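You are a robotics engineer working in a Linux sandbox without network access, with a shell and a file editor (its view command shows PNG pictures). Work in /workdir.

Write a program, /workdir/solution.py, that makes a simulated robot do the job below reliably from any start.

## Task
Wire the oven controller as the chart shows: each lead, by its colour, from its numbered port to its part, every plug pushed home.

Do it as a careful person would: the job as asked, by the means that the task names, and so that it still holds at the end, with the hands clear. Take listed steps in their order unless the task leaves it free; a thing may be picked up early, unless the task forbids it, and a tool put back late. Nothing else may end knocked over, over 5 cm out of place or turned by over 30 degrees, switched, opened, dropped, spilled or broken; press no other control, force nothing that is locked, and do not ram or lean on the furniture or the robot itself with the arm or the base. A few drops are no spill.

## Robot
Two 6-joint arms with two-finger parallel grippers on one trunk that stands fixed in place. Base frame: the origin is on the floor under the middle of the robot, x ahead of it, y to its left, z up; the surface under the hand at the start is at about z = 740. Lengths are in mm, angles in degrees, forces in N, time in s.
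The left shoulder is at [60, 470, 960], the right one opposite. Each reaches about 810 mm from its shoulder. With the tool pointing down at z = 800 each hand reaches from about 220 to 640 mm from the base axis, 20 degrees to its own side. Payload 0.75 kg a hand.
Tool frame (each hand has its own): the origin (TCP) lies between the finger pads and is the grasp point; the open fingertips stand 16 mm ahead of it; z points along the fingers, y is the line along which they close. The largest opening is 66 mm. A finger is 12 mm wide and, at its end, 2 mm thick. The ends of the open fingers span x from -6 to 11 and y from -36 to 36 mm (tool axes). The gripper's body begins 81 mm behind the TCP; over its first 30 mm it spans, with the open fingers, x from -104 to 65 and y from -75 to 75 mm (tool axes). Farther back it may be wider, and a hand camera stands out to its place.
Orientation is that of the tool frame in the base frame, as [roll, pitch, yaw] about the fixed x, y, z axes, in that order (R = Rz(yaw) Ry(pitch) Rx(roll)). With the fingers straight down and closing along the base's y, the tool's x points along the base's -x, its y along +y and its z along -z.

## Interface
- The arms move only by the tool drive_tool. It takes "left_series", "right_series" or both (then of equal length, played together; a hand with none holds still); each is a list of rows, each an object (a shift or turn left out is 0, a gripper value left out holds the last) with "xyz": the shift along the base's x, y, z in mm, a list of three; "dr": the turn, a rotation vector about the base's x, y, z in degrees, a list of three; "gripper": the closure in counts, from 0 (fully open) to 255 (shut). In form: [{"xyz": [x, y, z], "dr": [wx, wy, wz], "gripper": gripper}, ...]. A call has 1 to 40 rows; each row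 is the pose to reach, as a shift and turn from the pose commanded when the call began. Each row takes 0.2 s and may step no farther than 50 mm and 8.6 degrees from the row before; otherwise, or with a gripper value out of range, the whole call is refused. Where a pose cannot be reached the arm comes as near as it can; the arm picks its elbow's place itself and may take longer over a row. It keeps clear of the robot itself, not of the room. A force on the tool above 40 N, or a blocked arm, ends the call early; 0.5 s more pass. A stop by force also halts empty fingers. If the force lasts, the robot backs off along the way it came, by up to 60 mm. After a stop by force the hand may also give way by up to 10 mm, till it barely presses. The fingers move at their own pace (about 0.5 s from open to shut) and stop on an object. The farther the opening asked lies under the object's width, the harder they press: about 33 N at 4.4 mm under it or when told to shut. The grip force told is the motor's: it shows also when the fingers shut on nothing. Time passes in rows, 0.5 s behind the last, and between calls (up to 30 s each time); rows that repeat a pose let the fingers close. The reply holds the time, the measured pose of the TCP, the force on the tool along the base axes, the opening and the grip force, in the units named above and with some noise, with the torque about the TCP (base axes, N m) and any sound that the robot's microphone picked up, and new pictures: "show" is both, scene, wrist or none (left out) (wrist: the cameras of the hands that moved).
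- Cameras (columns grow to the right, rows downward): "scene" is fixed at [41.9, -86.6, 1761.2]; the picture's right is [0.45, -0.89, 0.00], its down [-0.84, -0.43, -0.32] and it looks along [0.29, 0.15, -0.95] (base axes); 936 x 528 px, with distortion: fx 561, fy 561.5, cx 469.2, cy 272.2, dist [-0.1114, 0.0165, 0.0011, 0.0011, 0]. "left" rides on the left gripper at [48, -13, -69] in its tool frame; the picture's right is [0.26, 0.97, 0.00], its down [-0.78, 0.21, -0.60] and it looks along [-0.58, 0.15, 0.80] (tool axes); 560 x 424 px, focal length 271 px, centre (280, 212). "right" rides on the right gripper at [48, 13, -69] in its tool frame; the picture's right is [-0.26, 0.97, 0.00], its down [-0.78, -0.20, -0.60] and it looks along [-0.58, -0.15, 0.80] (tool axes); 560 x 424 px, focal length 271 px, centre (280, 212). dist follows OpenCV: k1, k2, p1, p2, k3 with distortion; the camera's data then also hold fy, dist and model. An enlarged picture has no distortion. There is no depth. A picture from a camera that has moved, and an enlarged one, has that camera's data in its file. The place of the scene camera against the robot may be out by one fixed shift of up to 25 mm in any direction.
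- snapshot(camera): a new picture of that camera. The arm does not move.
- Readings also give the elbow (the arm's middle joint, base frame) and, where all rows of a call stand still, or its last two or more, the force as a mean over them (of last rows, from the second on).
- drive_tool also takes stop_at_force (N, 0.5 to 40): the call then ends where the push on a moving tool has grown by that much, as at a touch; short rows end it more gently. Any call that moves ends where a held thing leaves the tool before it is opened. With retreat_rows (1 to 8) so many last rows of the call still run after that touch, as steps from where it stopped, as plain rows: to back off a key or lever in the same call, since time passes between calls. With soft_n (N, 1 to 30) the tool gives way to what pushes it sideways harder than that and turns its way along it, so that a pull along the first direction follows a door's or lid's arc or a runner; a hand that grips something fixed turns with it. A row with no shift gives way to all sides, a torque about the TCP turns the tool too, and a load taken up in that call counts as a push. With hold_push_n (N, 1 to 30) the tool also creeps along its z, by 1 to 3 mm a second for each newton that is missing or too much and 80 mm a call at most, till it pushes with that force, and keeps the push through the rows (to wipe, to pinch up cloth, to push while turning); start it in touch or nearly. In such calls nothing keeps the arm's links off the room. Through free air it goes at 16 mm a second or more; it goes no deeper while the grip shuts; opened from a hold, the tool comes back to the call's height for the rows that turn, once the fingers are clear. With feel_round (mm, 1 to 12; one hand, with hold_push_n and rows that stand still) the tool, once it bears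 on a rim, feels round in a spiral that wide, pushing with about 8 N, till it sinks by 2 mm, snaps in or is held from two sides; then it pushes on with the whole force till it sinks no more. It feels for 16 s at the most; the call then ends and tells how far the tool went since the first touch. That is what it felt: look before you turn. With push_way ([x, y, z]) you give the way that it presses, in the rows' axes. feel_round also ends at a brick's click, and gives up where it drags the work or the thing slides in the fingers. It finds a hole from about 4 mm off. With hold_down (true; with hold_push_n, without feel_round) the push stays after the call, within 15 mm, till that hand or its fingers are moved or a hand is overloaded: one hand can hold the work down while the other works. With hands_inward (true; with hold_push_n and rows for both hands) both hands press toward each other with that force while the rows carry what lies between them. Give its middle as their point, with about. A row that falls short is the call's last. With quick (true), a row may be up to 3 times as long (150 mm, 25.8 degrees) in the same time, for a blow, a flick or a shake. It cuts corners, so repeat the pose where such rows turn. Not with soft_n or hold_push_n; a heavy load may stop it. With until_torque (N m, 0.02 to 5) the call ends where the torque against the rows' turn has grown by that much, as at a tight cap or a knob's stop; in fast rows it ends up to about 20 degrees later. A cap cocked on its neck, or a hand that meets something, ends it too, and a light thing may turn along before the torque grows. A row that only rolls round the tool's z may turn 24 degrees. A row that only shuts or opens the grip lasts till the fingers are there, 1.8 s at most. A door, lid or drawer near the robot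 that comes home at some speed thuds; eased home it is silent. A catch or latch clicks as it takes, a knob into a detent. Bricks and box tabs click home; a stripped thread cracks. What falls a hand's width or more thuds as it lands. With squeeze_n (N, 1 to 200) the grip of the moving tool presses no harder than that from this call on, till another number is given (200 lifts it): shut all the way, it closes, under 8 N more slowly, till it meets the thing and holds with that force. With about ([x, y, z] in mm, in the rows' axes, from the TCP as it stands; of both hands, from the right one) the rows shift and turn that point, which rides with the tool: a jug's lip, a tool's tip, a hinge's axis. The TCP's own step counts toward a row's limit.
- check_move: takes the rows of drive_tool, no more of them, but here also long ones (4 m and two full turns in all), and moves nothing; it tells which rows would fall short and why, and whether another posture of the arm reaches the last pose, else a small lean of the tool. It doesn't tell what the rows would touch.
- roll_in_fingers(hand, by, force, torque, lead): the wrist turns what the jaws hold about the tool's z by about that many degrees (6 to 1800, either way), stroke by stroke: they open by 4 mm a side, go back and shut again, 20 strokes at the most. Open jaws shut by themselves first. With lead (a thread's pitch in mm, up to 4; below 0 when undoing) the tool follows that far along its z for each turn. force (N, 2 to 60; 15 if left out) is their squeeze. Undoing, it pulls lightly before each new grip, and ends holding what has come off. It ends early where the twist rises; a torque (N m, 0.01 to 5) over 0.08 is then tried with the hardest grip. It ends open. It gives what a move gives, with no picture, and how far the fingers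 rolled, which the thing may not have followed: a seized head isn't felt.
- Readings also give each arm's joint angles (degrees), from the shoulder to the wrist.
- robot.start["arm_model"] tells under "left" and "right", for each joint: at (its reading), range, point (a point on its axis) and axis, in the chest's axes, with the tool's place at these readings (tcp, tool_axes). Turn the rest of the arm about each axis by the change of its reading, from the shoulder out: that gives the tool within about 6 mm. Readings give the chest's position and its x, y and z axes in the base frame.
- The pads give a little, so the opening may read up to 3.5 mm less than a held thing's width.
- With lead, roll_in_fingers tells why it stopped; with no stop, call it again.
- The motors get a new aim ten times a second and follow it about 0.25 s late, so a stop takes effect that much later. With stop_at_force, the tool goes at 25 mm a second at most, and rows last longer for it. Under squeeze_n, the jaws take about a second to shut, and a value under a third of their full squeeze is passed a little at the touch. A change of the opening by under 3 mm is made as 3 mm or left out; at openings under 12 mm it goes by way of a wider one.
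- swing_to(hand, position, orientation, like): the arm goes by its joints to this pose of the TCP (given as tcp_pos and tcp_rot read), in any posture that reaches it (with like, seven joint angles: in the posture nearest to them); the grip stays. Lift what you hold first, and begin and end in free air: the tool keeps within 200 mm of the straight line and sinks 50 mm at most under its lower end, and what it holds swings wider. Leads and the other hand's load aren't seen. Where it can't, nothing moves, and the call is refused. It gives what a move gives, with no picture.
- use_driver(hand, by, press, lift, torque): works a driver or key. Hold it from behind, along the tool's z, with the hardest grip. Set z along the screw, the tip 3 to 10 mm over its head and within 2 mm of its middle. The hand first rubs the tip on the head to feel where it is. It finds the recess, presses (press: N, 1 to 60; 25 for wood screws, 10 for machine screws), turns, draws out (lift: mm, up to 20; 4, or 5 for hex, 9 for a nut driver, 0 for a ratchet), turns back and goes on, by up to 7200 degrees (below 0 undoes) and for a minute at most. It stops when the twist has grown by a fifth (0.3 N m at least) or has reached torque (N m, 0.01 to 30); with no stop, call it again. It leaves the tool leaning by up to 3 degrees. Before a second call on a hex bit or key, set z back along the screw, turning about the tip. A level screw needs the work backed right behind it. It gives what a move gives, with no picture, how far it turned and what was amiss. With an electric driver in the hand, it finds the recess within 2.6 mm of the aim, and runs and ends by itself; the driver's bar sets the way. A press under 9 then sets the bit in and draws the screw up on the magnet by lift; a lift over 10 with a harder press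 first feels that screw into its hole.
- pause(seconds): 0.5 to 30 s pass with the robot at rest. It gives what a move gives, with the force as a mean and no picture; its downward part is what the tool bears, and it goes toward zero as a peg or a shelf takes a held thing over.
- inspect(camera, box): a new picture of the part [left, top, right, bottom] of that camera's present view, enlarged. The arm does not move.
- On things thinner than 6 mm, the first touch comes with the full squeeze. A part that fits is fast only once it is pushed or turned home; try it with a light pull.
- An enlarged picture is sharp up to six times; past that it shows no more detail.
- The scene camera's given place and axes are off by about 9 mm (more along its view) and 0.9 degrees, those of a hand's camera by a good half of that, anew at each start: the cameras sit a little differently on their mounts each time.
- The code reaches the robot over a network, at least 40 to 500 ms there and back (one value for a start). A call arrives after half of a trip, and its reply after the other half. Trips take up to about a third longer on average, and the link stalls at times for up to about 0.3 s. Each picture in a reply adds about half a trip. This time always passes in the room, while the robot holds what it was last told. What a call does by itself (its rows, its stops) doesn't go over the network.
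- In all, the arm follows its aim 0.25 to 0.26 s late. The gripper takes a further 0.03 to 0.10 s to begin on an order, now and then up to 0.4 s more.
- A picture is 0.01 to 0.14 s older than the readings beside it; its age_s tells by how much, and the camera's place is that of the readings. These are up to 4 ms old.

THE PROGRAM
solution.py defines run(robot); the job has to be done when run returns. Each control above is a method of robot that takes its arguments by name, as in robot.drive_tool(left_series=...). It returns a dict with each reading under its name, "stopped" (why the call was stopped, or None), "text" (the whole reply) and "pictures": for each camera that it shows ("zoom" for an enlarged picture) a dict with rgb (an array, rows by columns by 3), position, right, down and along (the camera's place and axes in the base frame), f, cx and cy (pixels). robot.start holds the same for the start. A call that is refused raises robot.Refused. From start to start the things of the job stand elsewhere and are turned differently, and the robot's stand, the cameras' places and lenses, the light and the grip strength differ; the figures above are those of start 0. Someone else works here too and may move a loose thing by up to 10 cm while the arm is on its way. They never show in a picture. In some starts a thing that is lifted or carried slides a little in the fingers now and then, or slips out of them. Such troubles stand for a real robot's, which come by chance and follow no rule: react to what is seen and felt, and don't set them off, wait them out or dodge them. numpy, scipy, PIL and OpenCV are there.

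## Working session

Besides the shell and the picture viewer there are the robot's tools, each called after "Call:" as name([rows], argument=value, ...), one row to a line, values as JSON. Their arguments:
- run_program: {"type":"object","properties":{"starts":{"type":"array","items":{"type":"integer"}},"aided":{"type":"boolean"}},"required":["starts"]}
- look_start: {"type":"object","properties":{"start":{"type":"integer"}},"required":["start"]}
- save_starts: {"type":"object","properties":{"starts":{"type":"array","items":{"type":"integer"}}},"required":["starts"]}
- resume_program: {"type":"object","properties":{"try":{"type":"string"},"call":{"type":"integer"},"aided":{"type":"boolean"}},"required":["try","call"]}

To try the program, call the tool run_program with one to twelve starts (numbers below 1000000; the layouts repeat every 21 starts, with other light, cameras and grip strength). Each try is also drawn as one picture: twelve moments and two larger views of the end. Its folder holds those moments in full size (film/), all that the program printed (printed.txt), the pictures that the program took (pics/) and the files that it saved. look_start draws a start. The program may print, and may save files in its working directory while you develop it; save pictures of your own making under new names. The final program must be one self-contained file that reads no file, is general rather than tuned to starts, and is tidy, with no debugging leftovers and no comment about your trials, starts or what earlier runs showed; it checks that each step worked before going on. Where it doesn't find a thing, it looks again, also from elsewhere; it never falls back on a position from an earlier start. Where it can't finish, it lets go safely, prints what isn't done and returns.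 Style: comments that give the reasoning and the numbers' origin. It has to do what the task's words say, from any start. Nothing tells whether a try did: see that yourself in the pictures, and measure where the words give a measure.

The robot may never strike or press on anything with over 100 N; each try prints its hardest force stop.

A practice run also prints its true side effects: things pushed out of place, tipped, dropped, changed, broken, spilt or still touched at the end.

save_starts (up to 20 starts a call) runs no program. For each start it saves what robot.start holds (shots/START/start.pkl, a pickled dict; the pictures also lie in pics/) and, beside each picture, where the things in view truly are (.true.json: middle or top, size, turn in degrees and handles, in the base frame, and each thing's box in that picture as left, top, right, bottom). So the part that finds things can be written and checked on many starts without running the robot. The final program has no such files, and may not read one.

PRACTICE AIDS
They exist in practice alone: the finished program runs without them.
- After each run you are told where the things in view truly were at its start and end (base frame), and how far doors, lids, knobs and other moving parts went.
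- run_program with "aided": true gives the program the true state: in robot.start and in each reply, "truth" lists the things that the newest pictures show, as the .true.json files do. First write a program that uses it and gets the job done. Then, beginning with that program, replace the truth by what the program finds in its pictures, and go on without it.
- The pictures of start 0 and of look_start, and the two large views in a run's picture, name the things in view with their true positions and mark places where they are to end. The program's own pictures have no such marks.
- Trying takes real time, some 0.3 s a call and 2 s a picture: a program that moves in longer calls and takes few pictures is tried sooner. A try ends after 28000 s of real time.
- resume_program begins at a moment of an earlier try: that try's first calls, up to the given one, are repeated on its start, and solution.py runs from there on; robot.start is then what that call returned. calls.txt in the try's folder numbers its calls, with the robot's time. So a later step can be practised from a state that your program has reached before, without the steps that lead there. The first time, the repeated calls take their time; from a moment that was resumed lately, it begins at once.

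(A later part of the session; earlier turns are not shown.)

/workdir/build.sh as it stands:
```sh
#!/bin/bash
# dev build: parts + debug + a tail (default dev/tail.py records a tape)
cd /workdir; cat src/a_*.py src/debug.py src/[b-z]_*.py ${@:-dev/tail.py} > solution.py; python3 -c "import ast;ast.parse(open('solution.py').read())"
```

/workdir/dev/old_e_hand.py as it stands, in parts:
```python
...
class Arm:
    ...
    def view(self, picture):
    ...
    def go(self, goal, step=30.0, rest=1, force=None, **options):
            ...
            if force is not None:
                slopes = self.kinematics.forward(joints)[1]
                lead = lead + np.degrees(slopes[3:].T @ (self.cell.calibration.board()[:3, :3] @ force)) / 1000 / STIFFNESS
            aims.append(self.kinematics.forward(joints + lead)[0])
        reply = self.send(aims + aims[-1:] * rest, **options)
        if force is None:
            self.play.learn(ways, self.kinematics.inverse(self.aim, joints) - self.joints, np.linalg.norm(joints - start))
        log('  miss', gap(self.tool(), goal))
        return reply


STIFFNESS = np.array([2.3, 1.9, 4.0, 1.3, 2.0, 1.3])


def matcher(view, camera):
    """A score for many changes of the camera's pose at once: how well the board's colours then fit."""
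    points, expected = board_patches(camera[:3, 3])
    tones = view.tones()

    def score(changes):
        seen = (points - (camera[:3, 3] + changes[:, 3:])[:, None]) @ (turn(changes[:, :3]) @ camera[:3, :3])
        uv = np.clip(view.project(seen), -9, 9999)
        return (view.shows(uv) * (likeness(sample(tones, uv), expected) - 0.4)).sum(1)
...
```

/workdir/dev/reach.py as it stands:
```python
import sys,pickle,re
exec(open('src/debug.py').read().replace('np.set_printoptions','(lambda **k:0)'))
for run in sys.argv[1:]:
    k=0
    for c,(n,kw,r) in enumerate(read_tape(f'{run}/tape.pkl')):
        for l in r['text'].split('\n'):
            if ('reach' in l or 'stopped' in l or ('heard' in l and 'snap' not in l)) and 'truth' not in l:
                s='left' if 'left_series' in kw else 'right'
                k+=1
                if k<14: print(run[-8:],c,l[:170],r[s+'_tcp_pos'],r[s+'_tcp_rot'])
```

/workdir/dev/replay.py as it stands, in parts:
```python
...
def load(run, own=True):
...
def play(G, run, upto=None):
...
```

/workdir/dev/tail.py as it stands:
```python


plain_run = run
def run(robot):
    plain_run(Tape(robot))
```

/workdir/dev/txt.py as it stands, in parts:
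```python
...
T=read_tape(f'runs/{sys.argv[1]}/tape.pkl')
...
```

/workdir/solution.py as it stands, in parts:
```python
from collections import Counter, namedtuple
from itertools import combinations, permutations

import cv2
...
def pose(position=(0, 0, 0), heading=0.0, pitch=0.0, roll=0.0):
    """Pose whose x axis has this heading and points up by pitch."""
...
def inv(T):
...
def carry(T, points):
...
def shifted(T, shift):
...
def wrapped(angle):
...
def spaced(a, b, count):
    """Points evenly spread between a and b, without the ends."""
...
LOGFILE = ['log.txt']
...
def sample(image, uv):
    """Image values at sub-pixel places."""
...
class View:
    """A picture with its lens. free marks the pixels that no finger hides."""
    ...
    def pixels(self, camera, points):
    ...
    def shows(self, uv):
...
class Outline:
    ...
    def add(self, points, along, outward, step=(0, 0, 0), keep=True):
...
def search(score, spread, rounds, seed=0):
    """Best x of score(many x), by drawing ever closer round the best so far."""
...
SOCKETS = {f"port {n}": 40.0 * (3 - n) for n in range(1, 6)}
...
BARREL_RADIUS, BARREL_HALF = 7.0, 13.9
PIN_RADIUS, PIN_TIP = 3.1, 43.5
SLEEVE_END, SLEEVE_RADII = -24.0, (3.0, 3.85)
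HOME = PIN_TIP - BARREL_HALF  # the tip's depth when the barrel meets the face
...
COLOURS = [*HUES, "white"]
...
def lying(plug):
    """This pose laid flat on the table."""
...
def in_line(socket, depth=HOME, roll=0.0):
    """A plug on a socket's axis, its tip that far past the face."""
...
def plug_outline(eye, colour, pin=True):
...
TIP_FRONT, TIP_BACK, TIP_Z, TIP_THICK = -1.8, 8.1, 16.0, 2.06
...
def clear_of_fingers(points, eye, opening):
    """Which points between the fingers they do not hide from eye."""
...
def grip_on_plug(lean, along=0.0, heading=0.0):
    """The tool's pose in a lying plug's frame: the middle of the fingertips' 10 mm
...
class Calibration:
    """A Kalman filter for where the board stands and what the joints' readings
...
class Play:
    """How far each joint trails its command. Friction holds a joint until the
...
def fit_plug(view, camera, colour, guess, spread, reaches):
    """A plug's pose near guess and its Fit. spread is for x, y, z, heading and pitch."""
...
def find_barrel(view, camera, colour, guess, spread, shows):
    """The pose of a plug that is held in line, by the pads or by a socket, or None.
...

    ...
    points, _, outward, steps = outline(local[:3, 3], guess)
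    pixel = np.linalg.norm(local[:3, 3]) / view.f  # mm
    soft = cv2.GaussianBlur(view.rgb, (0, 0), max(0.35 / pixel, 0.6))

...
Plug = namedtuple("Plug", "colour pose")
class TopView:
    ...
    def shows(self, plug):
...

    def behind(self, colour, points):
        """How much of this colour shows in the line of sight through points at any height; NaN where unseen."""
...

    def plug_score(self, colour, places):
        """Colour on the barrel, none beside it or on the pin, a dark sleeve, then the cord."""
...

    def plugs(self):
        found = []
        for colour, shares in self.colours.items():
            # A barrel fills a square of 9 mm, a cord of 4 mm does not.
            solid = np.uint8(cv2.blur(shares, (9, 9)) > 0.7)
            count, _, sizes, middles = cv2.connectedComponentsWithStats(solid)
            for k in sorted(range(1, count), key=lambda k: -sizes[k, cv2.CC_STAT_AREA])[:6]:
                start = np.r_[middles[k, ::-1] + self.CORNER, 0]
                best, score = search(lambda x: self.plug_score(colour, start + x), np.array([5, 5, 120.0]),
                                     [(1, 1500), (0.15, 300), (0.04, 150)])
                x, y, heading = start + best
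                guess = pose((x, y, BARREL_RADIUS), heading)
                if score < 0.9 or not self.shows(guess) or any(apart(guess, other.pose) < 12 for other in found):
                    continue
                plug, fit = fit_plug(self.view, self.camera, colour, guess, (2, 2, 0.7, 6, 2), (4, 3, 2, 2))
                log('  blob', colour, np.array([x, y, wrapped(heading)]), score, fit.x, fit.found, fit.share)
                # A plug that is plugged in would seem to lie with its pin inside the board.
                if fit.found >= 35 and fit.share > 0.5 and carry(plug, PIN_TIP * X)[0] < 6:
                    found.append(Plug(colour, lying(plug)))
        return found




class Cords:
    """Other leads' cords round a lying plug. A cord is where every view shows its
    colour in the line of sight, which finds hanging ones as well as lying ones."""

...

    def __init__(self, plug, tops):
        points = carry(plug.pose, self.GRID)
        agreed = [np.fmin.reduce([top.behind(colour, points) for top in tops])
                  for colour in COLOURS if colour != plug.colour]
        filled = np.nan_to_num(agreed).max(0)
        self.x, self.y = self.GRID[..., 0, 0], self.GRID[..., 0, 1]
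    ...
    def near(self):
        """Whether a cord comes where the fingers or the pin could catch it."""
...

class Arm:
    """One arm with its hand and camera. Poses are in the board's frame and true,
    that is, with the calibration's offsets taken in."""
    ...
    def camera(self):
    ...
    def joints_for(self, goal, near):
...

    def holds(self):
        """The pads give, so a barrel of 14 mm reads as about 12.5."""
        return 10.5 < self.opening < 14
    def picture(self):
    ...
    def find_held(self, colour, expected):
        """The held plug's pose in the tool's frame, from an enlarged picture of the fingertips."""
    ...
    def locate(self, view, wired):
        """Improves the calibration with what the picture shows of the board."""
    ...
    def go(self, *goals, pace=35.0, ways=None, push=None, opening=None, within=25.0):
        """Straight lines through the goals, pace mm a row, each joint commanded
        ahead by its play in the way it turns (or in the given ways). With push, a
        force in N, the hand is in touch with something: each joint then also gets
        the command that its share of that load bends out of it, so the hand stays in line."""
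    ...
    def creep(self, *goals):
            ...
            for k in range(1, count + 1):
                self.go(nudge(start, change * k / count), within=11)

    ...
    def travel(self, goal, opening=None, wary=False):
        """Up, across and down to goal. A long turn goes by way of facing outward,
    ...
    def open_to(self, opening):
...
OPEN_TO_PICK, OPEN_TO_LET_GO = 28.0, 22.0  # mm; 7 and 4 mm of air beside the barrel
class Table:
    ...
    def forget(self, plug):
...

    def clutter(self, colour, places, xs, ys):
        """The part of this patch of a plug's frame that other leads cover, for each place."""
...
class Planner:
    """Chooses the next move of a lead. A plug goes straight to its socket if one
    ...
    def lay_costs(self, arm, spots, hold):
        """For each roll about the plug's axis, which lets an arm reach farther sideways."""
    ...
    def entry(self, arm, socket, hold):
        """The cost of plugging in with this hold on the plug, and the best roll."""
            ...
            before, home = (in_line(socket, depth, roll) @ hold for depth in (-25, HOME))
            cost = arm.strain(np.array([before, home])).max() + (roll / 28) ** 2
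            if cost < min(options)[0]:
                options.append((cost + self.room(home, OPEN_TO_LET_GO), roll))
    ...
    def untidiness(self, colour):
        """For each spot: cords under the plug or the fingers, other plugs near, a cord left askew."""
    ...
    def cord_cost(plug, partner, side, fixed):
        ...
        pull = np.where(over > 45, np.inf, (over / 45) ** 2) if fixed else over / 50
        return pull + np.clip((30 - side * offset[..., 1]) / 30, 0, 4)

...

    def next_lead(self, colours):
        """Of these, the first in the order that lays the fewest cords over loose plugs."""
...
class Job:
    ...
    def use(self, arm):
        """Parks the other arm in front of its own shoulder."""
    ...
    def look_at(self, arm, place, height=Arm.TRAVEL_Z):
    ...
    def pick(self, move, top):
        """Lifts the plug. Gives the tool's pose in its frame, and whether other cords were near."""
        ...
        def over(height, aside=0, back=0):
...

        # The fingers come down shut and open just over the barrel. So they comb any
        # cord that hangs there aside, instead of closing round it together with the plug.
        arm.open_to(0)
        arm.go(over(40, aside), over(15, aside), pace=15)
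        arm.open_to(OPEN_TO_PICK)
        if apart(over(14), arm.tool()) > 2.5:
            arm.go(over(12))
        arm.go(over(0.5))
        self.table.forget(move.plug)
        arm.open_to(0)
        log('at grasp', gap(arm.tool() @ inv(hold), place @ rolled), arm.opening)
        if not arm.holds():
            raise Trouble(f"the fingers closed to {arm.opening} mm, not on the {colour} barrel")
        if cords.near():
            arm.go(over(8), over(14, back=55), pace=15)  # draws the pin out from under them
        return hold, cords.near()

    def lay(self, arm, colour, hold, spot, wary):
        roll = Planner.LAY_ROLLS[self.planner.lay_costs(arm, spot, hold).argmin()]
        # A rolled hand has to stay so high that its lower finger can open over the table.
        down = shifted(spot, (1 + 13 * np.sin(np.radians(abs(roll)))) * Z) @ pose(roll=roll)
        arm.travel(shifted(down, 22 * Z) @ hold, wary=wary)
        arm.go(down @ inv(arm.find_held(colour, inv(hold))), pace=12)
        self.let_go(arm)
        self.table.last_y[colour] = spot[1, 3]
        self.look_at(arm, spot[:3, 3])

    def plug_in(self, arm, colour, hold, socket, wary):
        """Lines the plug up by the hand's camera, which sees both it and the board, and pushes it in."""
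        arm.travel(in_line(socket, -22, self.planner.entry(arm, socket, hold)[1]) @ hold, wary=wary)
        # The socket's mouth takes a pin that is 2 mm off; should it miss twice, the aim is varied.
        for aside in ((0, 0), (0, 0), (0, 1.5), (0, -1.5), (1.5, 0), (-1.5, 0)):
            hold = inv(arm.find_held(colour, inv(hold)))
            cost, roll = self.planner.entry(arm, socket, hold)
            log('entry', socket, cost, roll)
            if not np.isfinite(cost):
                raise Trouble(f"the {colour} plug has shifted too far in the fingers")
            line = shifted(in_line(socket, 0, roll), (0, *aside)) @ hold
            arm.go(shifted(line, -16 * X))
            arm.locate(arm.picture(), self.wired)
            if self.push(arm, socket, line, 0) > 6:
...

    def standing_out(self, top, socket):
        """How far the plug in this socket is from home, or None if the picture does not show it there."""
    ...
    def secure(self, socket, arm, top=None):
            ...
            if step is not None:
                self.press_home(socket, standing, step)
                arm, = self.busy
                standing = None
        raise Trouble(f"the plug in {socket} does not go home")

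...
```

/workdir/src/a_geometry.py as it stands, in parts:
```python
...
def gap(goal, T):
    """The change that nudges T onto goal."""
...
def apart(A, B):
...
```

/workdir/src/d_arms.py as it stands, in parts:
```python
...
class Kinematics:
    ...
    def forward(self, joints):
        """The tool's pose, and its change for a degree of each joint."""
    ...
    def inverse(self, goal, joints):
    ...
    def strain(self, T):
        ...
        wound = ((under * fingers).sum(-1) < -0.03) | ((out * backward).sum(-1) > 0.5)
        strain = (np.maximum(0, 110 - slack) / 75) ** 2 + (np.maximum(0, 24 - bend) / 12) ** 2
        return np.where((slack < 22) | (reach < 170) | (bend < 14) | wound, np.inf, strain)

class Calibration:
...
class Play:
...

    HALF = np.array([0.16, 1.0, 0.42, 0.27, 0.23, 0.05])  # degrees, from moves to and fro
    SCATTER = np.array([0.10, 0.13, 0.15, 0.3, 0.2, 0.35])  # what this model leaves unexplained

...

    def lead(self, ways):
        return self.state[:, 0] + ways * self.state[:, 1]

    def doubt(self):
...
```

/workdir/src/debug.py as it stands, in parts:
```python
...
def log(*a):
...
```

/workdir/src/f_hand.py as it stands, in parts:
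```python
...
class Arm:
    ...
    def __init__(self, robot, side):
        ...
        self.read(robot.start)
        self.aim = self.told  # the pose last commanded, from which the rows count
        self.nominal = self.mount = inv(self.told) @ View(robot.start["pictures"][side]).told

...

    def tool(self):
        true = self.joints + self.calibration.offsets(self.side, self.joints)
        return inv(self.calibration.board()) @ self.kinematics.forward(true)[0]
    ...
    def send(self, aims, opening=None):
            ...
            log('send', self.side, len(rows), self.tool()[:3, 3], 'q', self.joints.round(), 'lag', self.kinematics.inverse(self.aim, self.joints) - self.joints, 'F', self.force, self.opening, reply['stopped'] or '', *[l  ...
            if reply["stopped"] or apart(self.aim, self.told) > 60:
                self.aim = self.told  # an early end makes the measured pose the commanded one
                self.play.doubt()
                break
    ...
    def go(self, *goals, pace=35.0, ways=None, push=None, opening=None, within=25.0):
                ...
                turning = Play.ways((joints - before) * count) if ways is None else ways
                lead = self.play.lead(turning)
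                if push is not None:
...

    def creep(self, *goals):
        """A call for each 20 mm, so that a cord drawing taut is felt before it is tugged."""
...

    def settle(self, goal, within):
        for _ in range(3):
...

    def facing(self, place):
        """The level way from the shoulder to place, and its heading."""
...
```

```bash
cd /workdir && cp -r src tmp/src_012 && python3 - <<'EOF'
import re
def sub(fn, old, new, count=1):
    s=open(fn).read()
    assert s.count(old)>=1, (fn, old)
    assert count!=1 or s.count(old)==1, (fn, old, s.count(old))
    open(fn,'w').write(s.replace(old,new))
open('dev/ed.py','w').write('''def sub(fn, old, new):
    fn='/workdir/src/'+fn+'.py'
    s=open(fn).read()
    assert s.count(old)==1, (fn, old, s.count(old))
    open(fn,'w').write(s.replace(old,new))
def between(fn, start, end, new):
    fn='/workdir/src/'+fn+'.py'
    s=open(fn).read()
    assert s.count(start)==1, (fn, start, s.count(start))
    a=s.index(start); b=s.index(end,a+1) if end else len(s)
    open(fn,'w').write(s[:a]+new+s[b:])
''')
exec(open('dev/ed.py').read())
sub('d_arms','''        strain = (np.maximum(0, 110 - slack) / 75) ** 2 + (np.maximum(0, 24 - bend) / 12) ** 2
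        return np.where((slack < 22) | (reach < 170) | (bend < 14) | wound, np.inf, strain)''',
'''        # Low down, the robot keeps the hand's body off its own stand (limits from check_move).
        stand = np.where(T[..., 2, 3] < 850, T[..., 0, 3] - 85 * fingers[..., 0] - 245, np.inf)
        strain = sum((np.maximum(0, easy - margin) / scale) ** 2
                     for margin, easy, scale in ((slack, 110, 75), (bend, 24, 12), (stand, 18, 14)))
        return np.where((slack < 22) | (reach < 170) | (bend < 14) | (stand < 3) | wound, np.inf, strain)''')
sub('d_arms','''    HALF = np.array([0.16, 1.0, 0.42, 0.27, 0.23, 0.05])  # degrees, from moves to and fro
''','''    HALF = np.array([0.17, 1.2, 0.45, 0.17, 0.19, 0.2])  # degrees, from moves to and fro
    SAG = np.array([0, 0.31, 0, 0, 0, 0])  # the shoulder's, in degrees for each mm that a degree lifts the elbow
''')
sub('d_arms','''    def lead(self, ways):
        return self.state[:, 0] + ways * self.state[:, 1]
''','''    def sag(self, slopes):
        return self.SAG * (slopes[5, 1] - slopes[5, 2])

    def lead(self, ways, slopes):
        return self.sag(slopes) + self.state[:, 0] + ways * self.state[:, 1]
''')
sub('f_hand','''        self.aim = self.told  # the pose last commanded, from which the rows count
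''','''        self.aim = self.resting_aim()  # the pose last commanded, from which the rows count
''')
sub('f_hand','''    def tool(self):
''','''    def resting_aim(self):
        """The command that holds a hand at rest here, with each joint in the middle of its play."""
        slopes = self.kinematics.forward(self.joints)[1]
        return self.kinematics.forward(self.joints + self.play.lead(0, slopes))[0]

    def tool(self):
''')
sub('f_hand','''            if reply["stopped"] or apart(self.aim, self.told) > 60:
                self.aim = self.told  # an early end makes the measured pose the commanded one
''','''            if reply["stopped"] or "out of reach" in reply["text"] or apart(self.aim, self.told) > 70:
                self.aim = self.resting_aim()  # the robot has given up the pose that was asked
''')
between('f_hand','''                lead = self.play.lead(turning)''','''    def creep(''','''                slopes = self.kinematics.forward(joints)[1]
                lead = self.play.lead(turning, slopes)
                if push is not None:
                    lead += np.degrees(slopes[3:].T) / 1000 @ self.calibration.board()[:3, 0] * push / self.STIFFNESS
                aims.append(self.kinematics.forward(joints + lead)[0])
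            here = goal
        reply = self.send(aims + aims[-1:], opening)
        log('   miss', gap(self.tool(), here))
        if push is None:
            held_back = apart(here, self.tool()) > within
            if held_back:
                self.play.doubt()  # it may be the play that is wrong, and not the hand that is caught
            if apart(self.aim, aims[-1]) < 0.01:
                moved = (self.joints - first) * turning > 0.03
                lags = self.kinematics.inverse(self.aim, self.joints) - self.joints - self.play.sag(slopes)
                self.play.learn(turning if ways is None else turning * moved, lags, np.linalg.norm(joints - first))
            if held_back or reply["stopped"]:
                raise Trouble(f"the {self.side} hand was held back")
        return reply

''')
between('f_hand','''    def settle(''','''    def facing(''','')
EOF
grep -n "reach" runs/012_start0/log.txt | head -3; cat dev/txt.py; python3 dev/reach.py runs/012_start0 | cut -c1-330 | head -8
```

```text
import sys,pickle
exec(open('src/debug.py').read().replace('np.set_printoptions','(lambda **k:0)'))
T=read_tape(f'runs/{sys.argv[1]}/tape.pkl')
for c in sys.argv[2:]:
    n,kw,r=T[int(c)]
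    print(c,n,{k:(len(v),v[-1]) if isinstance(v,list) else v for k,v in kw.items()}); print('  ',' | '.join(l for l in r['text'].split('\n') if not any(w in l for w in ("chest","truth","picture","elbow","torque","grasp","allow")+(("right_",) if "left_series" in kw else ("left_",))))[:2000])
2_start0 22 left hand out of reach, approached as far as the arm can: row 4 (row 4: the arm would meet the robot's body; short by 2.0 mm and 3.0 degrees) [284.2, -101.4, 773.3] [-166.6, 49.3, 160.7]
2_start0 24 left hand out of reach, approached as far as the arm can: row 1 (row 1: the arm would meet the robot's body; short by 19.0 mm and 0.0 degrees) [281.1, -93.6, 766.9] [-168.4, 48.9, 159.3]
```

```bash
cd /workdir && ./build.sh && cat > dev/t33.py <<'EOF'
import pickle,time,sys
exec(open('solution.py').read()); LOGFILE[0]=None
log=lambda *a:0
class R:
    def __init__(s,n): s.start=pickle.load(open(f'shots/{n}/start.pkl','rb'))
    def snapshot(s,camera): return s.start
job=Job(R(0))
for bx,by in ((495,20),(545,120)):
  cal=Calibration((bx,by,740),0)
  for a in job.arms: a.calibration=cal
  pl=Planner(job.arms,job.table,{},{})
  for socket in SOCKETS:
    for arm in job.arms:
        hold=grip_on_plug(25,-2); cost,roll=pl.entry(arm,socket,hold)
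        if cost>3: continue
        out=[]
        for a,b in ((0,0),(0,.42),(0,.3),(-.4,0),(.4,0),(-.8,0),(.8,0),(-.25,.2),(.25,.2)):
            def at(d):
                s=d-12
                return in_line(socket,d,roll+a*s)@pose((-2,0,0),pitch=b*s)@pose((2,0,0))@hold
            q=arm.joints_for(at(20),arm.joints); q2=arm.joints_for(at(30),q)
            ways=Play.ways(q2-q); J=arm.kinematics.forward(q)[1]
            Jsi=np.vstack([J[:3],np.degrees(J[3:])/1000])
            F=np.linalg.solve(Jsi.T,ways*Play.HALF*Arm.STIFFNESS)[3:]+[22,0,0]
            out.append(f'{np.linalg.norm(F):3.0f}{"+0-"[1-int(round(ways[1]))]}{"+0-"[1-int(round(ways[2]))]}')
        print(bx,by,f'{socket:7s}',arm.side[0],f'{cost:4.1f} {roll:3d} |',' '.join(out), (q2-q).round(1))
EOF
python3 dev/t33.py
```

```text
495 20 port 1  l  0.0   0 |  49+-  22++  38+0  24-+  49+-  24-+  49+-  24-+  47+- [ 0.3  1.8 -2.7 -3.2  2.4  1. ]
495 20 port 1  r  2.4  28 |  74+-  64+-  65+-  83+-  44-+ 104+-  40-+  74+-  21++ [-0.6  0.1  1.3 -2.7 -4.1  3.2]
495 20 port 2  l  0.1  -7 |  50+-  22++  46+-  26-+  50+-  25-+  51+-  20-+  48+- [ 0.3  1.8 -3.  -3.4  2.7  1.2]
495 20 port 2  r  1.5  21 |  64+-  56+-  57+-  68+-  37-+  75+-  34-+  62+-  250+ [-0.7 -0.   1.4 -2.6 -4.2  3.1]
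495 20 port 3  l  0.4 -14 |  52+-  21++  47+-  26-+  52+-  27-+  53+-  23++  49+- [ 0.3  1.9 -3.4 -3.5  3.   1.5]
495 20 port 3  r  0.9  21 |  54+-  48+-  49+-  55+-  24++  57+-  29-+  52+-  22++ [-0.7  0.2  1.  -3.3 -4.   3.7]
495 20 port 4  l  0.9 -21 |  54+-  48+-  49+-  24++  55+-  29-+  57+-  22++  52+- [ 0.3  1.9 -3.8 -3.7  3.3  1.8]
495 20 port 4  r  0.4  14 |  52+-  21++  47+-  52+-  26-+  53+-  27-+  49+-  23++ [-0.8  0.1  1.1 -3.  -4.   3.3]
495 20 port 5  l  1.5 -21 |  64+-  56+-  57+-  37-+  68+-  34-+  75+-  250+  62+- [ 0.2  2.6 -5.2 -3.   4.   0.7]
495 20 port 5  r  0.1   7 |  50+-  22++  46+-  50+-  26-+  51+-  25-+  48+-  21-+ [-0.9 -0.   1.2 -2.7 -4.   3. ]
495 20 FONTE   l  0.1   7 |  45+-  25++  28++  45+-  44+-  26++  43+-  26++  43+- [ 0.8  1.5 -1.5 -5.7  1.9  4.6]
495 20 SONDA   l  0.0   0 |  46+-  23++  36+0  29++  45+-  20-+  45+-  24++  43+- [ 0.5  1.5 -2.  -4.5  2.1  2.9]
495 20 GAS     r  0.0   0 |  46+-  23++  36+0  45+-  190+  45+-  21-+  43+-  24++ [-1.1  0.1  0.8 -3.3 -3.9  3.4]
495 20 FAISCA  r  0.1  -7 |  45+-  24++  25++  44+-  45+-  44+-  19-+  43+-  25++ [-1.4  0.2  0.4 -3.8 -3.8  3.6]
495 20 ALARME  r  0.3 -14 |  45+-  26++  26++  44+-  45+-  43+-  30--  43+-  31+0 [-1.6  0.3  0.  -4.1 -3.6  3.7]
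545 120 port 1  l  0.0   0 |  48+-  22++  39+-  47+-  48+-  19-+  48+-  23++  46+- [ 0.5  1.6 -2.2 -4.6  1.8  2.9]
545 120 port 2  l  0.0   0 |  50+-  22++  40+-  24++  49+-  21-+  50+-  23++  47+- [ 0.4  1.7 -2.5 -4.   1.9  2. ]
545 120 port 3  l  0.1  -7 |  51+-  21++  46+-  24++  50+-  22-+  51+-  23++  48+- [ 0.5  1.7 -2.7 -4.3  2.2  2.4]
545 120 port 4  l  0.3  -7 |  54+-  21++  49+-  180+  54+-  24-+  56+-  170+  52+- [ 0.4  1.9 -3.2 -3.7  2.4  1.5]
545 120 port 4  r  2.9  35 |  73+-  65+-  66+-  80+-  23++  93+-  23++  74+-  20++ [-0.5  0.6  0.4 -0.4 -3.9  1.2]
545 120 port 5  l  0.6 -14 |  56+-  21++  51+-  24++  57+-  26-+  59+-  22++  54+- [ 0.4  2.  -3.6 -3.9  2.7  1.9]
545 120 port 5  r  1.9  28 |  64+-  57+-  58+-  67+-  23++  73+-  23++  63+-  21++ [-0.6  0.4  0.7 -0.8 -4.   1.5]
545 120 FONTE   l  0.3  14 |  47+-  25++  30+0  46+-  44+-  46+-  44+-  44+-  44+- [ 0.9  1.4 -1.2 -6.8  1.3  5.8]
545 120 SONDA   l  0.1   7 |  47+-  23++  27++  46+-  45+-  25++  45+-  24++  44+- [ 0.7  1.5 -1.7 -5.3  1.5  3.9]
545 120 GAS     l  2.8 -35 |  70+-  62+-  64+-  23++  76+-  23++  85+-  20++  70+- [ 0.3  2.7 -5.7 -5.4  4.1  3.5]
545 120 GAS     r  0.3   7 |  55+-  21++  50+-  55+-  180+  57+-  25-+  52+-  160+ [-0.9  0.   1.  -1.4 -4.1  1.8]
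545 120 FAISCA  r  0.0   0 |  49+-  22++  39+-  48+-  48+-  49+-  20-+  46+-  23++ [-1.   0.1  0.6 -1.5 -4.   1.7]
545 120 ALARME  r  0.0   0 |  47+-  23++  38+-  45+-  46+-  45+-  25++  44+-  24++ [-1.2  0.5  0.1 -0.3 -3.9  0.4]
```

```bash
cd /workdir && python3 - <<'EOF'
exec(open('dev/ed.py').read())
sub('f_hand','''class Arm:
''','''class HeldBack(Trouble):
    """A hand has not got where it was sent: something is in its way, or a cord is caught."""


class Arm:
''')
sub('f_hand','''raise Trouble(f"the {self.side} hand was held back")''','''raise HeldBack(f"the {self.side} hand was held back")''')
sub('f_hand','''With push, a
        force in N, the hand''','''With push, a
        force along x in N, the hand''')
sub('f_hand','''within=11)''','''within=10)''')
sub('f_hand','''    def holds(self):
''','''    def ways(self, start, end):
        """The way each joint turns from one pose to the other."""
        joints = self.joints_for(start, self.joints)
        return Play.ways(self.joints_for(end, joints) - joints)

    def reading(self, start, end, push):
        """The force that the motors will tell on this way: the push and their own friction."""
        slopes = self.kinematics.forward(self.joints_for(start, self.joints))[1]
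        levers = np.vstack([slopes[:3], np.degrees(slopes[3:]) / 1000])
        friction = np.linalg.solve(levers.T, self.ways(start, end) * Play.HALF * self.STIFFNESS)
        return np.linalg.norm(friction[3:] + push * X)

    def holds(self):
''')
sub('e_seeing','''    pixel = np.linalg.norm(local[:3, 3]) / view.f  # mm
''','''    if len(points) < 22:
        return None
    pixel = np.linalg.norm(local[:3, 3]) / view.f  # mm
''')
between('e_seeing','''    def plugs(self):''','''class Cords:''','''    def plugs(self):
        """The plugs that lie in view, the clearest first."""
        found = []
        for colour, shares in self.colours.items():
            # A barrel fills a square of 9 mm, a cord of 4 mm does not.
            solid = np.uint8(cv2.blur(shares, (9, 9)) > 0.7)
            count, _, sizes, middles = cv2.connectedComponentsWithStats(solid)
            for k in sorted(range(1, count), key=lambda k: -sizes[k, cv2.CC_STAT_AREA])[:6]:
                start = np.r_[middles[k, ::-1] + self.CORNER, 0]
                best, score = search(lambda x: self.plug_score(colour, start + x), np.array([5, 5, 120.0]),
                                     [(1, 1500), (0.15, 300), (0.04, 150)])
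                x, y, heading = start + best
                guess = pose((x, y, BARREL_RADIUS), heading)
                if score < 0.9 or not self.shows(guess) or any(apart(guess, other.pose) < 12 for _, other in found):
                    continue
                plug, fit = fit_plug(self.view, self.camera, colour, guess, (2, 2, 0.7, 6, 2), (4, 3, 2, 2))
                log('  blob', colour, np.array([x, y, wrapped(heading)]), score, fit.x, fit.found, fit.share)
                # What seems to lie partly inside the board is plugged in, or is a piece of the board.
                inside = carry(plug, [PIN_TIP * X, (SLEEVE_END - 15) * X])[:, 0].max() > 6
                if fit.found >= 35 and fit.share > 0.5 and not inside:
                    found.append((score + fit.share, Plug(colour, lying(plug))))
        return [plug for _, plug in sorted(found, key=lambda pair: -pair[0])]


''')
between('e_seeing','''    def behind(self''','''    def plug_score(''','''    def behind(self, colour, points, plug):
        """How much of this colour, the plug's own barrel apart, shows in the line of
        sight through points at any height; NaN where unseen."""
        eye = self.camera[:3, 3]
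        landing = eye + (points - eye) * (eye[2] - BARREL_RADIUS) / (eye[2] - points[..., 2:])
        uv = np.clip(landing[..., 1::-1] - self.CORNER[::-1], -9, 9999)
        inside = ((uv > 0) & (uv < self.SHAPE[::-1])).all(-1) & (sample(np.float32(self.seen), uv) > 0.99)
        own = (colour == plug.colour) & (np.abs(carry(inv(plug.pose), landing)) < (21, 12, 9)).all(-1)
        return np.where(inside, sample(self.colours[colour], uv) * ~own, np.nan)

''')
sub('e_seeing','''    """Other leads' cords round a lying plug.''','''    """The cords round a lying plug.''')
sub('e_seeing','''        agreed = [np.fmin.reduce([top.behind(colour, points) for top in tops])
                  for colour in COLOURS if colour != plug.colour]
''','''        agreed = [np.fmin.reduce([top.behind(colour, points, plug) for top in tops]) for colour in COLOURS]
''')
sub('g_plan','''np.clip((30 - side * offset[..., 1]) / 30, 0, 4)''','''np.clip((30 - side * offset[..., 1]) / 15, 0, 9)''')
sub('g_plan','''    def next_lead(''','''    def refuge(self, move):
        """A clear spot near where this move's plug lay."""
        away = np.linalg.norm((self.spots - move.plug.pose)[:, :3, 3], axis=1)
        laying = self.laying[self.ways.index((move.arm, move.grip))]
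        return self.spots[np.argmin(laying + self.untidiness(move.plug.colour) + away / 25)]

    def next_lead(''')
sub('g_plan','''            cost = arm.strain(np.array([before, home])).max() + (roll / 28) ** 2
''','''            cost = 1.3 * (arm.strain(np.array([before, home])).max() + (roll / 28) ** 2)
''')
sub('g_plan','''    def clutter(self''','''    def beside(self, plug, place):
        """How far to either side of place, which is on this plug, the axis of another one passes."""
        axis = spaced(SLEEVE_END * X, PIN_TIP * X, 12)
        points = [point for other in self.plugs if other is not plug for point in carry(inv(place) @ other.pose, axis)]
        return min((abs(y) for x, y, _ in points if abs(x) < 10), default=np.inf)

    def clutter(self''')
between('h_job','''        # The fingers come down shut''','''    def standing_out(''','''        # The fingers come down shut and open just over the barrel. So they comb any
        # cord that hangs there aside, instead of closing round it together with the plug.
        arm.open_to(0)
        arm.go(over(40, aside), over(15, aside), pace=15)
        # Beside a close neighbour they open less, so that a tip goes down between the two.
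        opening = np.clip(self.table.beside(move.plug, place @ pose(along * X)), 16, OPEN_TO_PICK)
        arm.open_to(opening)
        if apart(over(14), arm.tool()) > (opening - 2 * BARREL_RADIUS) / 5:
            arm.go(over(13))
        arm.go(over(0.5))
        self.table.forget(move.plug)
        arm.open_to(0)
        log('at grasp', gap(arm.tool() @ inv(hold), place @ rolled), opening, arm.opening)
        if not arm.holds():
            raise Trouble(f"the fingers closed to {arm.opening} mm, not on the {colour} barrel")
        if cords.near():  # the pin is drawn out from under them, as far as the hand can go
            back = next((back for back in (55, 40, 25) if arm.strain(over(14, back=back)) < 3), 0)
            arm.go(over(8), over(14, back=back), pace=15)
        return hold, cords.near()

    def lay(self, arm, colour, hold, spot, wary=False):
        roll = Planner.LAY_ROLLS[self.planner.lay_costs(arm, spot, hold).argmin()]
        # A rolled hand has to stay so high that its lower finger can open over the table.
        down = shifted(spot, (1 + 13 * np.sin(np.radians(abs(roll)))) * Z) @ pose(roll=roll) @ hold
        arm.travel(shifted(down, 22 * Z), wary=wary)
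        arm.go(down, pace=12)
        self.let_go(arm)
        self.table.last_y[colour] = spot[1, 3]
        self.look_at(arm, spot[:3, 3])

    def plug_in(self, arm, colour, hold, socket, wary):
        """Lines the plug up by the hand's camera, which sees both it and the board, and pushes it in."""
        arm.travel(in_line(socket, -22, self.planner.entry(arm, socket, hold)[1]) @ hold, wary=wary)
        # The socket's mouth takes a pin that is 2 mm off; should it miss twice, the aim is varied.
        for aside in ((0, 0), (0, 0), (0, 1.5), (0, -1.5), (1.5, 0), (-1.5, 0)):
            hold = inv(arm.find_held(colour, inv(hold)))
            cost, roll = self.planner.entry(arm, socket, hold)
            log('entry', socket, cost, roll)
            if not np.isfinite(cost):
                raise Trouble(f"the {colour} plug has shifted too far in the fingers")
            mouth = shifted(in_line(socket, 0, roll), (0, *aside))
            arm.go(shifted(mouth, -16 * X) @ hold)
            arm.locate(arm.picture(), self.wired)
            if self.push(arm, socket, mouth, hold, 0) > 6:
                self.wired[socket] = colour
                return self.let_go(arm)
            arm.go(shifted(mouth, -22 * X) @ hold, push=0)
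        raise Trouble(f"the {colour} plug does not enter {socket}")

    def push(self, arm, socket, mouth, hold, touch, step=3.0):
        """Pushes a plug on in short steps until it snaps home, and gives the depth reached.
        mouth is its pose at depth 0, touch the depth at which the push begins to be felt."""
        pads = carry(hold, ((TIP_FRONT + TIP_BACK) / 2, 0, TIP_Z - 4))[0] * X

        def depth():
            return carry(inv(mouth) @ arm.tool() @ inv(hold), pads)[0] - pads[0]

        def tool_at(deep, swing):
            roll, pitch = np.multiply(swing, max(0, deep - 13))
            return mouth @ pose(deep * X + pads, pitch=pitch, roll=roll) @ pose(-pads) @ hold

        # An elbow that stretches adds 20 N or more of friction to the force reading, which
        # would trip the 40 N stop. So once the pin is 13 mm in, the hand swings a little about
        # the plug (degrees of roll and pitch a mm), just so that the elbow bends instead.
        swing = min(product((0, -0.25, 0.25, -0.5, 0.5), (0, 0.2, 0.42)), key=lambda swing: (
            arm.reading(tool_at(20, swing), tool_at(HOME, swing), 20) + 4 * abs(swing[0]) + 12 * swing[1]))
        log('swing', swing, arm.reading(tool_at(20, swing), tool_at(HOME, swing), 20))

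        def go_to(deep, force=None):
            ways = arm.ways(tool_at(deep, swing), tool_at(deep + 10 if deep > 13 else deep - 10, swing))
            return arm.go(tool_at(deep, swing), ways=ways if deep > 13 else -ways, push=force)

        for short in (11, 6, 1.5):
            go_to(touch - short)
        force = 0.0
        for _ in range(30):
            before = depth()
            reply = go_to(before + step, force)
            log('PUSH', force, np.r_[depth(), (arm.tool() - tool_at(depth(), swing))[1:3, 3]], 0, reply.get('heard'), arm.force)
            if depth() > HOME - 6 and "snap" in (reply.get("heard") or ""):
                self.snapped.add(socket)
                break
            on_the_face = depth() < min(5, before + 1) and force > 7
            if reply["stopped"] or depth() > HOME + 4 or force > 36 or on_the_face:
                break
            force = max(0, force + 1.2 * (before + step - depth()))  # the arm gives by a mm for 1.2 N
        if not reply["stopped"]:
            arm.go(arm.tool(), push=0)
        return depth()

    def press_home(self, socket, standing, step):
        """Pushes a plug that stands out by its shoulder, with the fingers round the
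        sleeve: there it cannot slide through them. Near 20 degrees' lean their front edges are upright."""
        hold = grip_on_plug(18, -BARREL_HALF - 5)
        _, roll, k = min((*self.planner.entry(arm, socket, hold), k) for k, arm in enumerate(self.arms))
        arm, mouth, touch = self.arms[k], in_line(socket, 0, roll), HOME - standing
        behind = shifted(mouth, (touch - 16) * X) @ hold
        self.use(arm)
        arm.travel(shifted(behind, 25 * Z), OPEN_TO_LET_GO)
        arm.locate(arm.picture(), self.wired)
        arm.go(behind)
        arm.open_to(2 * SLEEVE_RADII[1])
        self.push(arm, socket, mouth, hold, touch, step)
        self.let_go(arm)
        return arm

    def let_go(self, arm):
        """Opens and rises clear, first back along the fingers."""
        arm.open_to(max(OPEN_TO_LET_GO, arm.opening))
        clear = shifted(arm.tool(), -20 * arm.tool()[:3, 2])
        arm.go(clear, shifted(clear, 25 * Z), push=0)

    def carry_out(self, move, top):
        arm, colour = move.arm, move.plug.colour
        hold = Planner.hold(move.grip)
        try:
            hold, wary = self.pick(move, top)
            if move.socket is None:
                self.lay(arm, colour, hold, move.spot, wary)
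            else:
                self.plug_in(arm, colour, hold, move.socket, wary)
        except Trouble as trouble:
            self.planner.failures[colour, arm.side, move.grip] += 0.5
            self.put_down(move, hold, isinstance(trouble, HeldBack))
            raise

    def put_down(self, move, hold, caught):
        """Gets rid of the plug after a failure. If its cord is caught, only the way back is safe."""
        arm = move.arm
        for spot in [self.planner.refuge(move), move.plug.pose @ pose((-15, 0, 4))][caught:]:
            if arm.holds() and apart(arm.tool(), move.plug.pose) > 25:
                with suppress(HeldBack):
                    return self.lay(arm, move.plug.colour, hold, spot)
        self.let_go(arm)

    # ------------------------------------------------------------ checking

''')
sub('h_job','''                self.press_home(socket, standing, step)
                arm, = self.busy
                standing = None
''','''                arm, standing = self.press_home(socket, standing, step), None
''')
sub('a_geometry','''from itertools import combinations, permutations
''','''from contextlib import suppress
from itertools import combinations, permutations, product
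''')
EOF
./build.sh; python3 -c "import ast;ast.parse(open('solution.py').read())"; cat dev/pics.py; cat dev/replay.py
```

```text
# pics.py run cols scale call... : montage of tape pictures (nearest picture at or after the call), hand pictures turned upright
import sys,pickle,cv2,numpy as np; sys.path.insert(0,'.'); from lib0 import stream
T=stream(sys.argv[1]+'/tape.pkl'); cols,sc=int(sys.argv[2]),float(sys.argv[3]); ims=[]
for n in map(int,sys.argv[4:]):
    while not T[n][2]['pictures']: n+=1
    k,p=next(iter(T[n][2]['pictures'].items())); im=cv2.imdecode(p['rgb'],1)[...,::-1]
    if k!='scene': im=im[::-1,::-1]
    im=cv2.resize(np.ascontiguousarray(im),(int(560*sc),int(560*sc*im.shape[0]/im.shape[1])),interpolation=cv2.INTER_CUBIC if sc*560>im.shape[1] else cv2.INTER_AREA)
    cv2.putText(im,f'{n} {k}',(5,15),0,.5,(0,255,255),1); ims.append(im)
H=max(i.shape[0] for i in ims);W=ims[0].shape[1]; M=np.zeros(((len(ims)+cols-1)//cols*H,cols*W,3),np.uint8)
for k,i in enumerate(ims): M[k//cols*H:k//cols*H+i.shape[0],k%cols*W:k%cols*W+W]=i
cv2.imwrite('tmp/m.png',M)
# usage: replay(run) -> runs that run's own solution.py on its tape, with hooks
import sys,pickle,numpy as np
def load(run, own=True):
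    G={'__name__':'sol'}; exec(open(f'{run}/solution.py' if own else '/workdir/solution.py').read(),G); G['LOGFILE'][0]=None
    return G
def play(G, run, upto=None):
    try: G['plain_run'](G['Tape'](None, f'{run}/tape.pkl', upto))
    except G['TapeEnd'] as e: print('tape end', e)
    except Exception as e: print('crash', repr(e))
```

```bash
cd /workdir && cat > dev/held_data.py <<'EOF'
# collects every find_held call of the given runs by replaying them
import sys,pickle; sys.path.insert(0,'dev')
from replay import *
out=[]
for run in sys.argv[2:]:
    G=load(run); G['log']=lambda *a:0
    old=G['Arm'].find_held
    def fh(self,colour,expected):
        d=dict(run=run,n=G['NOW']['call']+1,side=self.side,colour=colour,expected=expected,mount=self.mount,opening=self.opening,tool=self.tool(),board=self.calibration.board(),held=None)
        out.append(d); d['held']=old(self,colour,expected); return d['held']
    G['Arm'].find_held=fh
    play(G,run)
    T=G['read_tape'](run+'/tape.pkl')
    for d in out:
        if d['run']==run and d['n']<len(T): d['pic']=T[d['n']][2]['pictures']['zoom']; d['truth']=T[d['n']][2].get('truth')
    pickle.dump(out,open(sys.argv[1],'wb'))
EOF
(time python3 dev/held_data.py tmp/held_a.pkl runs/012_start{0,1,3} ) > tmp/a.txt 2>&1 & (time python3 dev/held_data.py tmp/held_b.pkl runs/012_start{4,7,11}) > tmp/b.txt 2>&1; wait; cat tmp/a.txt tmp/b.txt
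```

```text
Trying again: the left hand was held back
Trying again: the left hand was held back
Trying again: the left hand was held back
Trying again: the left hand was held back
Trying again: the left hand was held back
Trying again: the left hand was held back
Trying again: the left hand was held back
Trying again: the left hand was held back
Trying again: the left hand was held back
crash Trouble('the left hand was held back')
Trying again: the right hand was held back
Trying again: the right hand was held back
Trying again: the right hand was held back
Trying again: the right hand was held back
Trying again: the left hand was held back
Trying again: the left hand was held back
crash ValueError('cannot reshape array of size 0 into shape (0,2)')
Trying again: the plug in port 4 does not go home
Trying again: the plug in port 3 does not go home
Trying again: the white plug does not sit well in the fingers
Trying again: the white plug does not sit well in the fingers
Trying again: the white plug does not enter port 5
Trying again: the fingers closed to 0.0 mm, not on the white barrel
Trying again: the fingers closed to 0.0 mm, not on the white barrel
Trying again: the fingers closed to 0.0 mm, not on the white barrel
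Trying again: the fingers closed to 0.0 mm, not on the white barrel
6 home

real	1m6.857s
user	1m3.419s
sys	0m2.929s
Trying again: the left hand was held back
Trying again: neither hand can get at the white plugs
Trying again: neither hand can get at the white plugs
Trying again: neither hand can get at the white plugs
Trying again: the right hand was held back
crash ValueError('cannot reshape array of size 0 into shape (0,2)')
Trying again: the plug in port 5 does not go home
Trying again: neither hand can get at the white plugs
Trying again: neither hand can get at the white plugs
Trying again: the fingers closed to 0.0 mm, not on the blue barrel
Trying again: the right hand was held back
Trying again: the right hand was held back
Trying again: the right hand was held back
Trying again: the right hand was held back
Trying again: the right hand was held back
crash Trouble('the right hand was held back')
Trying again: the white plug does not sit well in the fingers
Trying again: the right hand was held back
Trying again: the right hand was held back
Trying again: the right hand was held back
Trying again: the right hand was held back
Trying again: the right hand was held back
Trying again: the right hand was held back
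Trying again: the right hand was held back
Trying again: the right hand was held back
crash Trouble('the right hand was held back')

real	1m1.824s
user	0m58.834s
sys	0m2.662s
```

```bash
cd /workdir && cat > dev/t34.py <<'EOF'
import pickle,sys
exec(open('solution.py').read()); LOGFILE[0]=None
L=[]; log=lambda *a:L.append(a)
D=pickle.load(open('tmp/held_a.pkl','rb'))+pickle.load(open('tmp/held_b.pkl','rb'))
D=[d for d in D if 'pic' in d]
ims=[];seen=set()
for d in D:
    key=(d['run'],d['colour'],round(d['tool'][1,3]/20))
    if d['colour']!=sys.argv[1] or key in seen: continue
    seen.add(key)
    pic=dict(d['pic'],rgb=cv2.imdecode(d['pic']['rgb'],1)); v=View(pic)
    held=find_barrel(v,d['mount'],d['colour'],d['expected'],(4,2.5,8),lambda p:clear_of_fingers(p,d['mount'][:3,3],d['opening']))
    print(d['run'][9:],d['n'],L[-1][2:], held is not None)
    im=np.ascontiguousarray(np.uint8(255*(pic['rgb'][...,::-1]/255.)**0.7))
    P=held if held is not None else d['expected']
    m=plug_outline((inv(P)@d['mount'])[:3,3],d['colour']); p=carry(P,m[0]); p=p[clear_of_fingers(p,d['mount'][:3,3],d['opening'])]
    for u in v.pixels(d['mount'],p): cv2.circle(im,tuple(np.int32(u.round())),1,(0,255,0) if held is not None else (0,0,255),-1)
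    im=np.ascontiguousarray(im[::-1,::-1]); h,w=im.shape[:2]; im=cv2.resize(im[:,w//5:-w//5],(300,int(300*h/(w-2*(w//5)))),interpolation=cv2.INTER_AREA); cv2.putText(im,f"{d['run'][14:]} {d['n']}",(3,14),0,.45,(0,255,255),1); ims.append(im)
ims=ims[:12]; cols=4; H,W=ims[0].shape[:2]; M=np.zeros(((len(ims)+cols-1)//cols*H,cols*W,3),np.uint8)
for k,i in enumerate(ims): M[k//cols*H:k//cols*H+H,k%cols*W:k%cols*W+W]=i[:H]
cv2.imwrite('tmp/m.png',M); print(pic['rgb'].shape,v.f)
EOF
python3 dev/t34.py white
```

```text
start0 21 (array([ -4.34,  -4.05, -19.71]), array([ 1.22,  0.74, -0.46,  2.39, -0.93]), 35, 0.5932203389830508) True
start1 22 (array([-2.25,  2.33,  1.54]), array([ 2.26, -0.11, -1.38, -0.48, -1.54]), 37, 0.7551020408163265) True
start1 39 (array([-0.68, -0.93,  1.07]), array([-0.18,  0.04,  0.05, -0.08, -0.78]), 46, 0.8846153846153846) True
start1 119 (array([ 1.94, -0.1 ,  0.99]), array([-0.16,  0.19,  0.97, -0.42, -0.71]), 47, 0.8245614035087719) True
start1 135 (array([-0.79,  1.12, -2.67]), array([-0.64,  0.06, -0.2 , -0.83, -1.08]), 50, 0.8928571428571429) True
start3 136 (array([-2.87,  1.39,  2.46]), array([ 2.54,  0.14, -1.82,  0.48, -1.71]), 44, 0.7719298245614035) True
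start3 727 (array([-0.77,  0.88,  1.48]), array([ 0.52,  0.11, -0.67, -0.02, -1.05]), 42, 0.75) True
start4 165 (array([-3.23, -0.33,  1.19]), array([ 2.55,  0.07, -2.04, -0.16, -0.98]), 41, 0.7192982456140351) True
start4 184 (array([-0.72,  0.58, -0.84]), array([ 1.23,  0.11, -1.  ,  0.33,  1.42]), 44, 0.7857142857142857) True
start4 744 (array([ 1.37,  3.96, -9.75]), array([ 2.12,  0.14, -0.54,  0.13,  0.52]), 45, 0.8181818181818182) True
start7 21 (array([-1.04,  1.94,  3.15]), array([ 2.65, -0.38, -1.03, -1.79,  1.97]), 30, 0.5660377358490566) True
start7 38 (array([-2.12, -0.15, -0.74]), array([ 0.68,  0.14, -0.41, -0.19, -0.58]), 42, 0.75) True
start11 22 (array([-1.42,  1.18,  0.26]), array([ 1.51,  0.12, -0.45,  0.27,  0.35]), 45, 0.7894736842105263) True
start11 39 (array([ -2.34,  -3.06, -17.46]), array([ 3.21,  0.06, -1.32,  0.16,  3.05]), 25, 0.43103448275862066) False
start11 152 (array([-0.29, -1.67,  1.34]), array([-0.21,  0.06,  0.07, -0.29, -0.46]), 46, 0.8070175438596491) True
(424, 560, 3) 715.8
```

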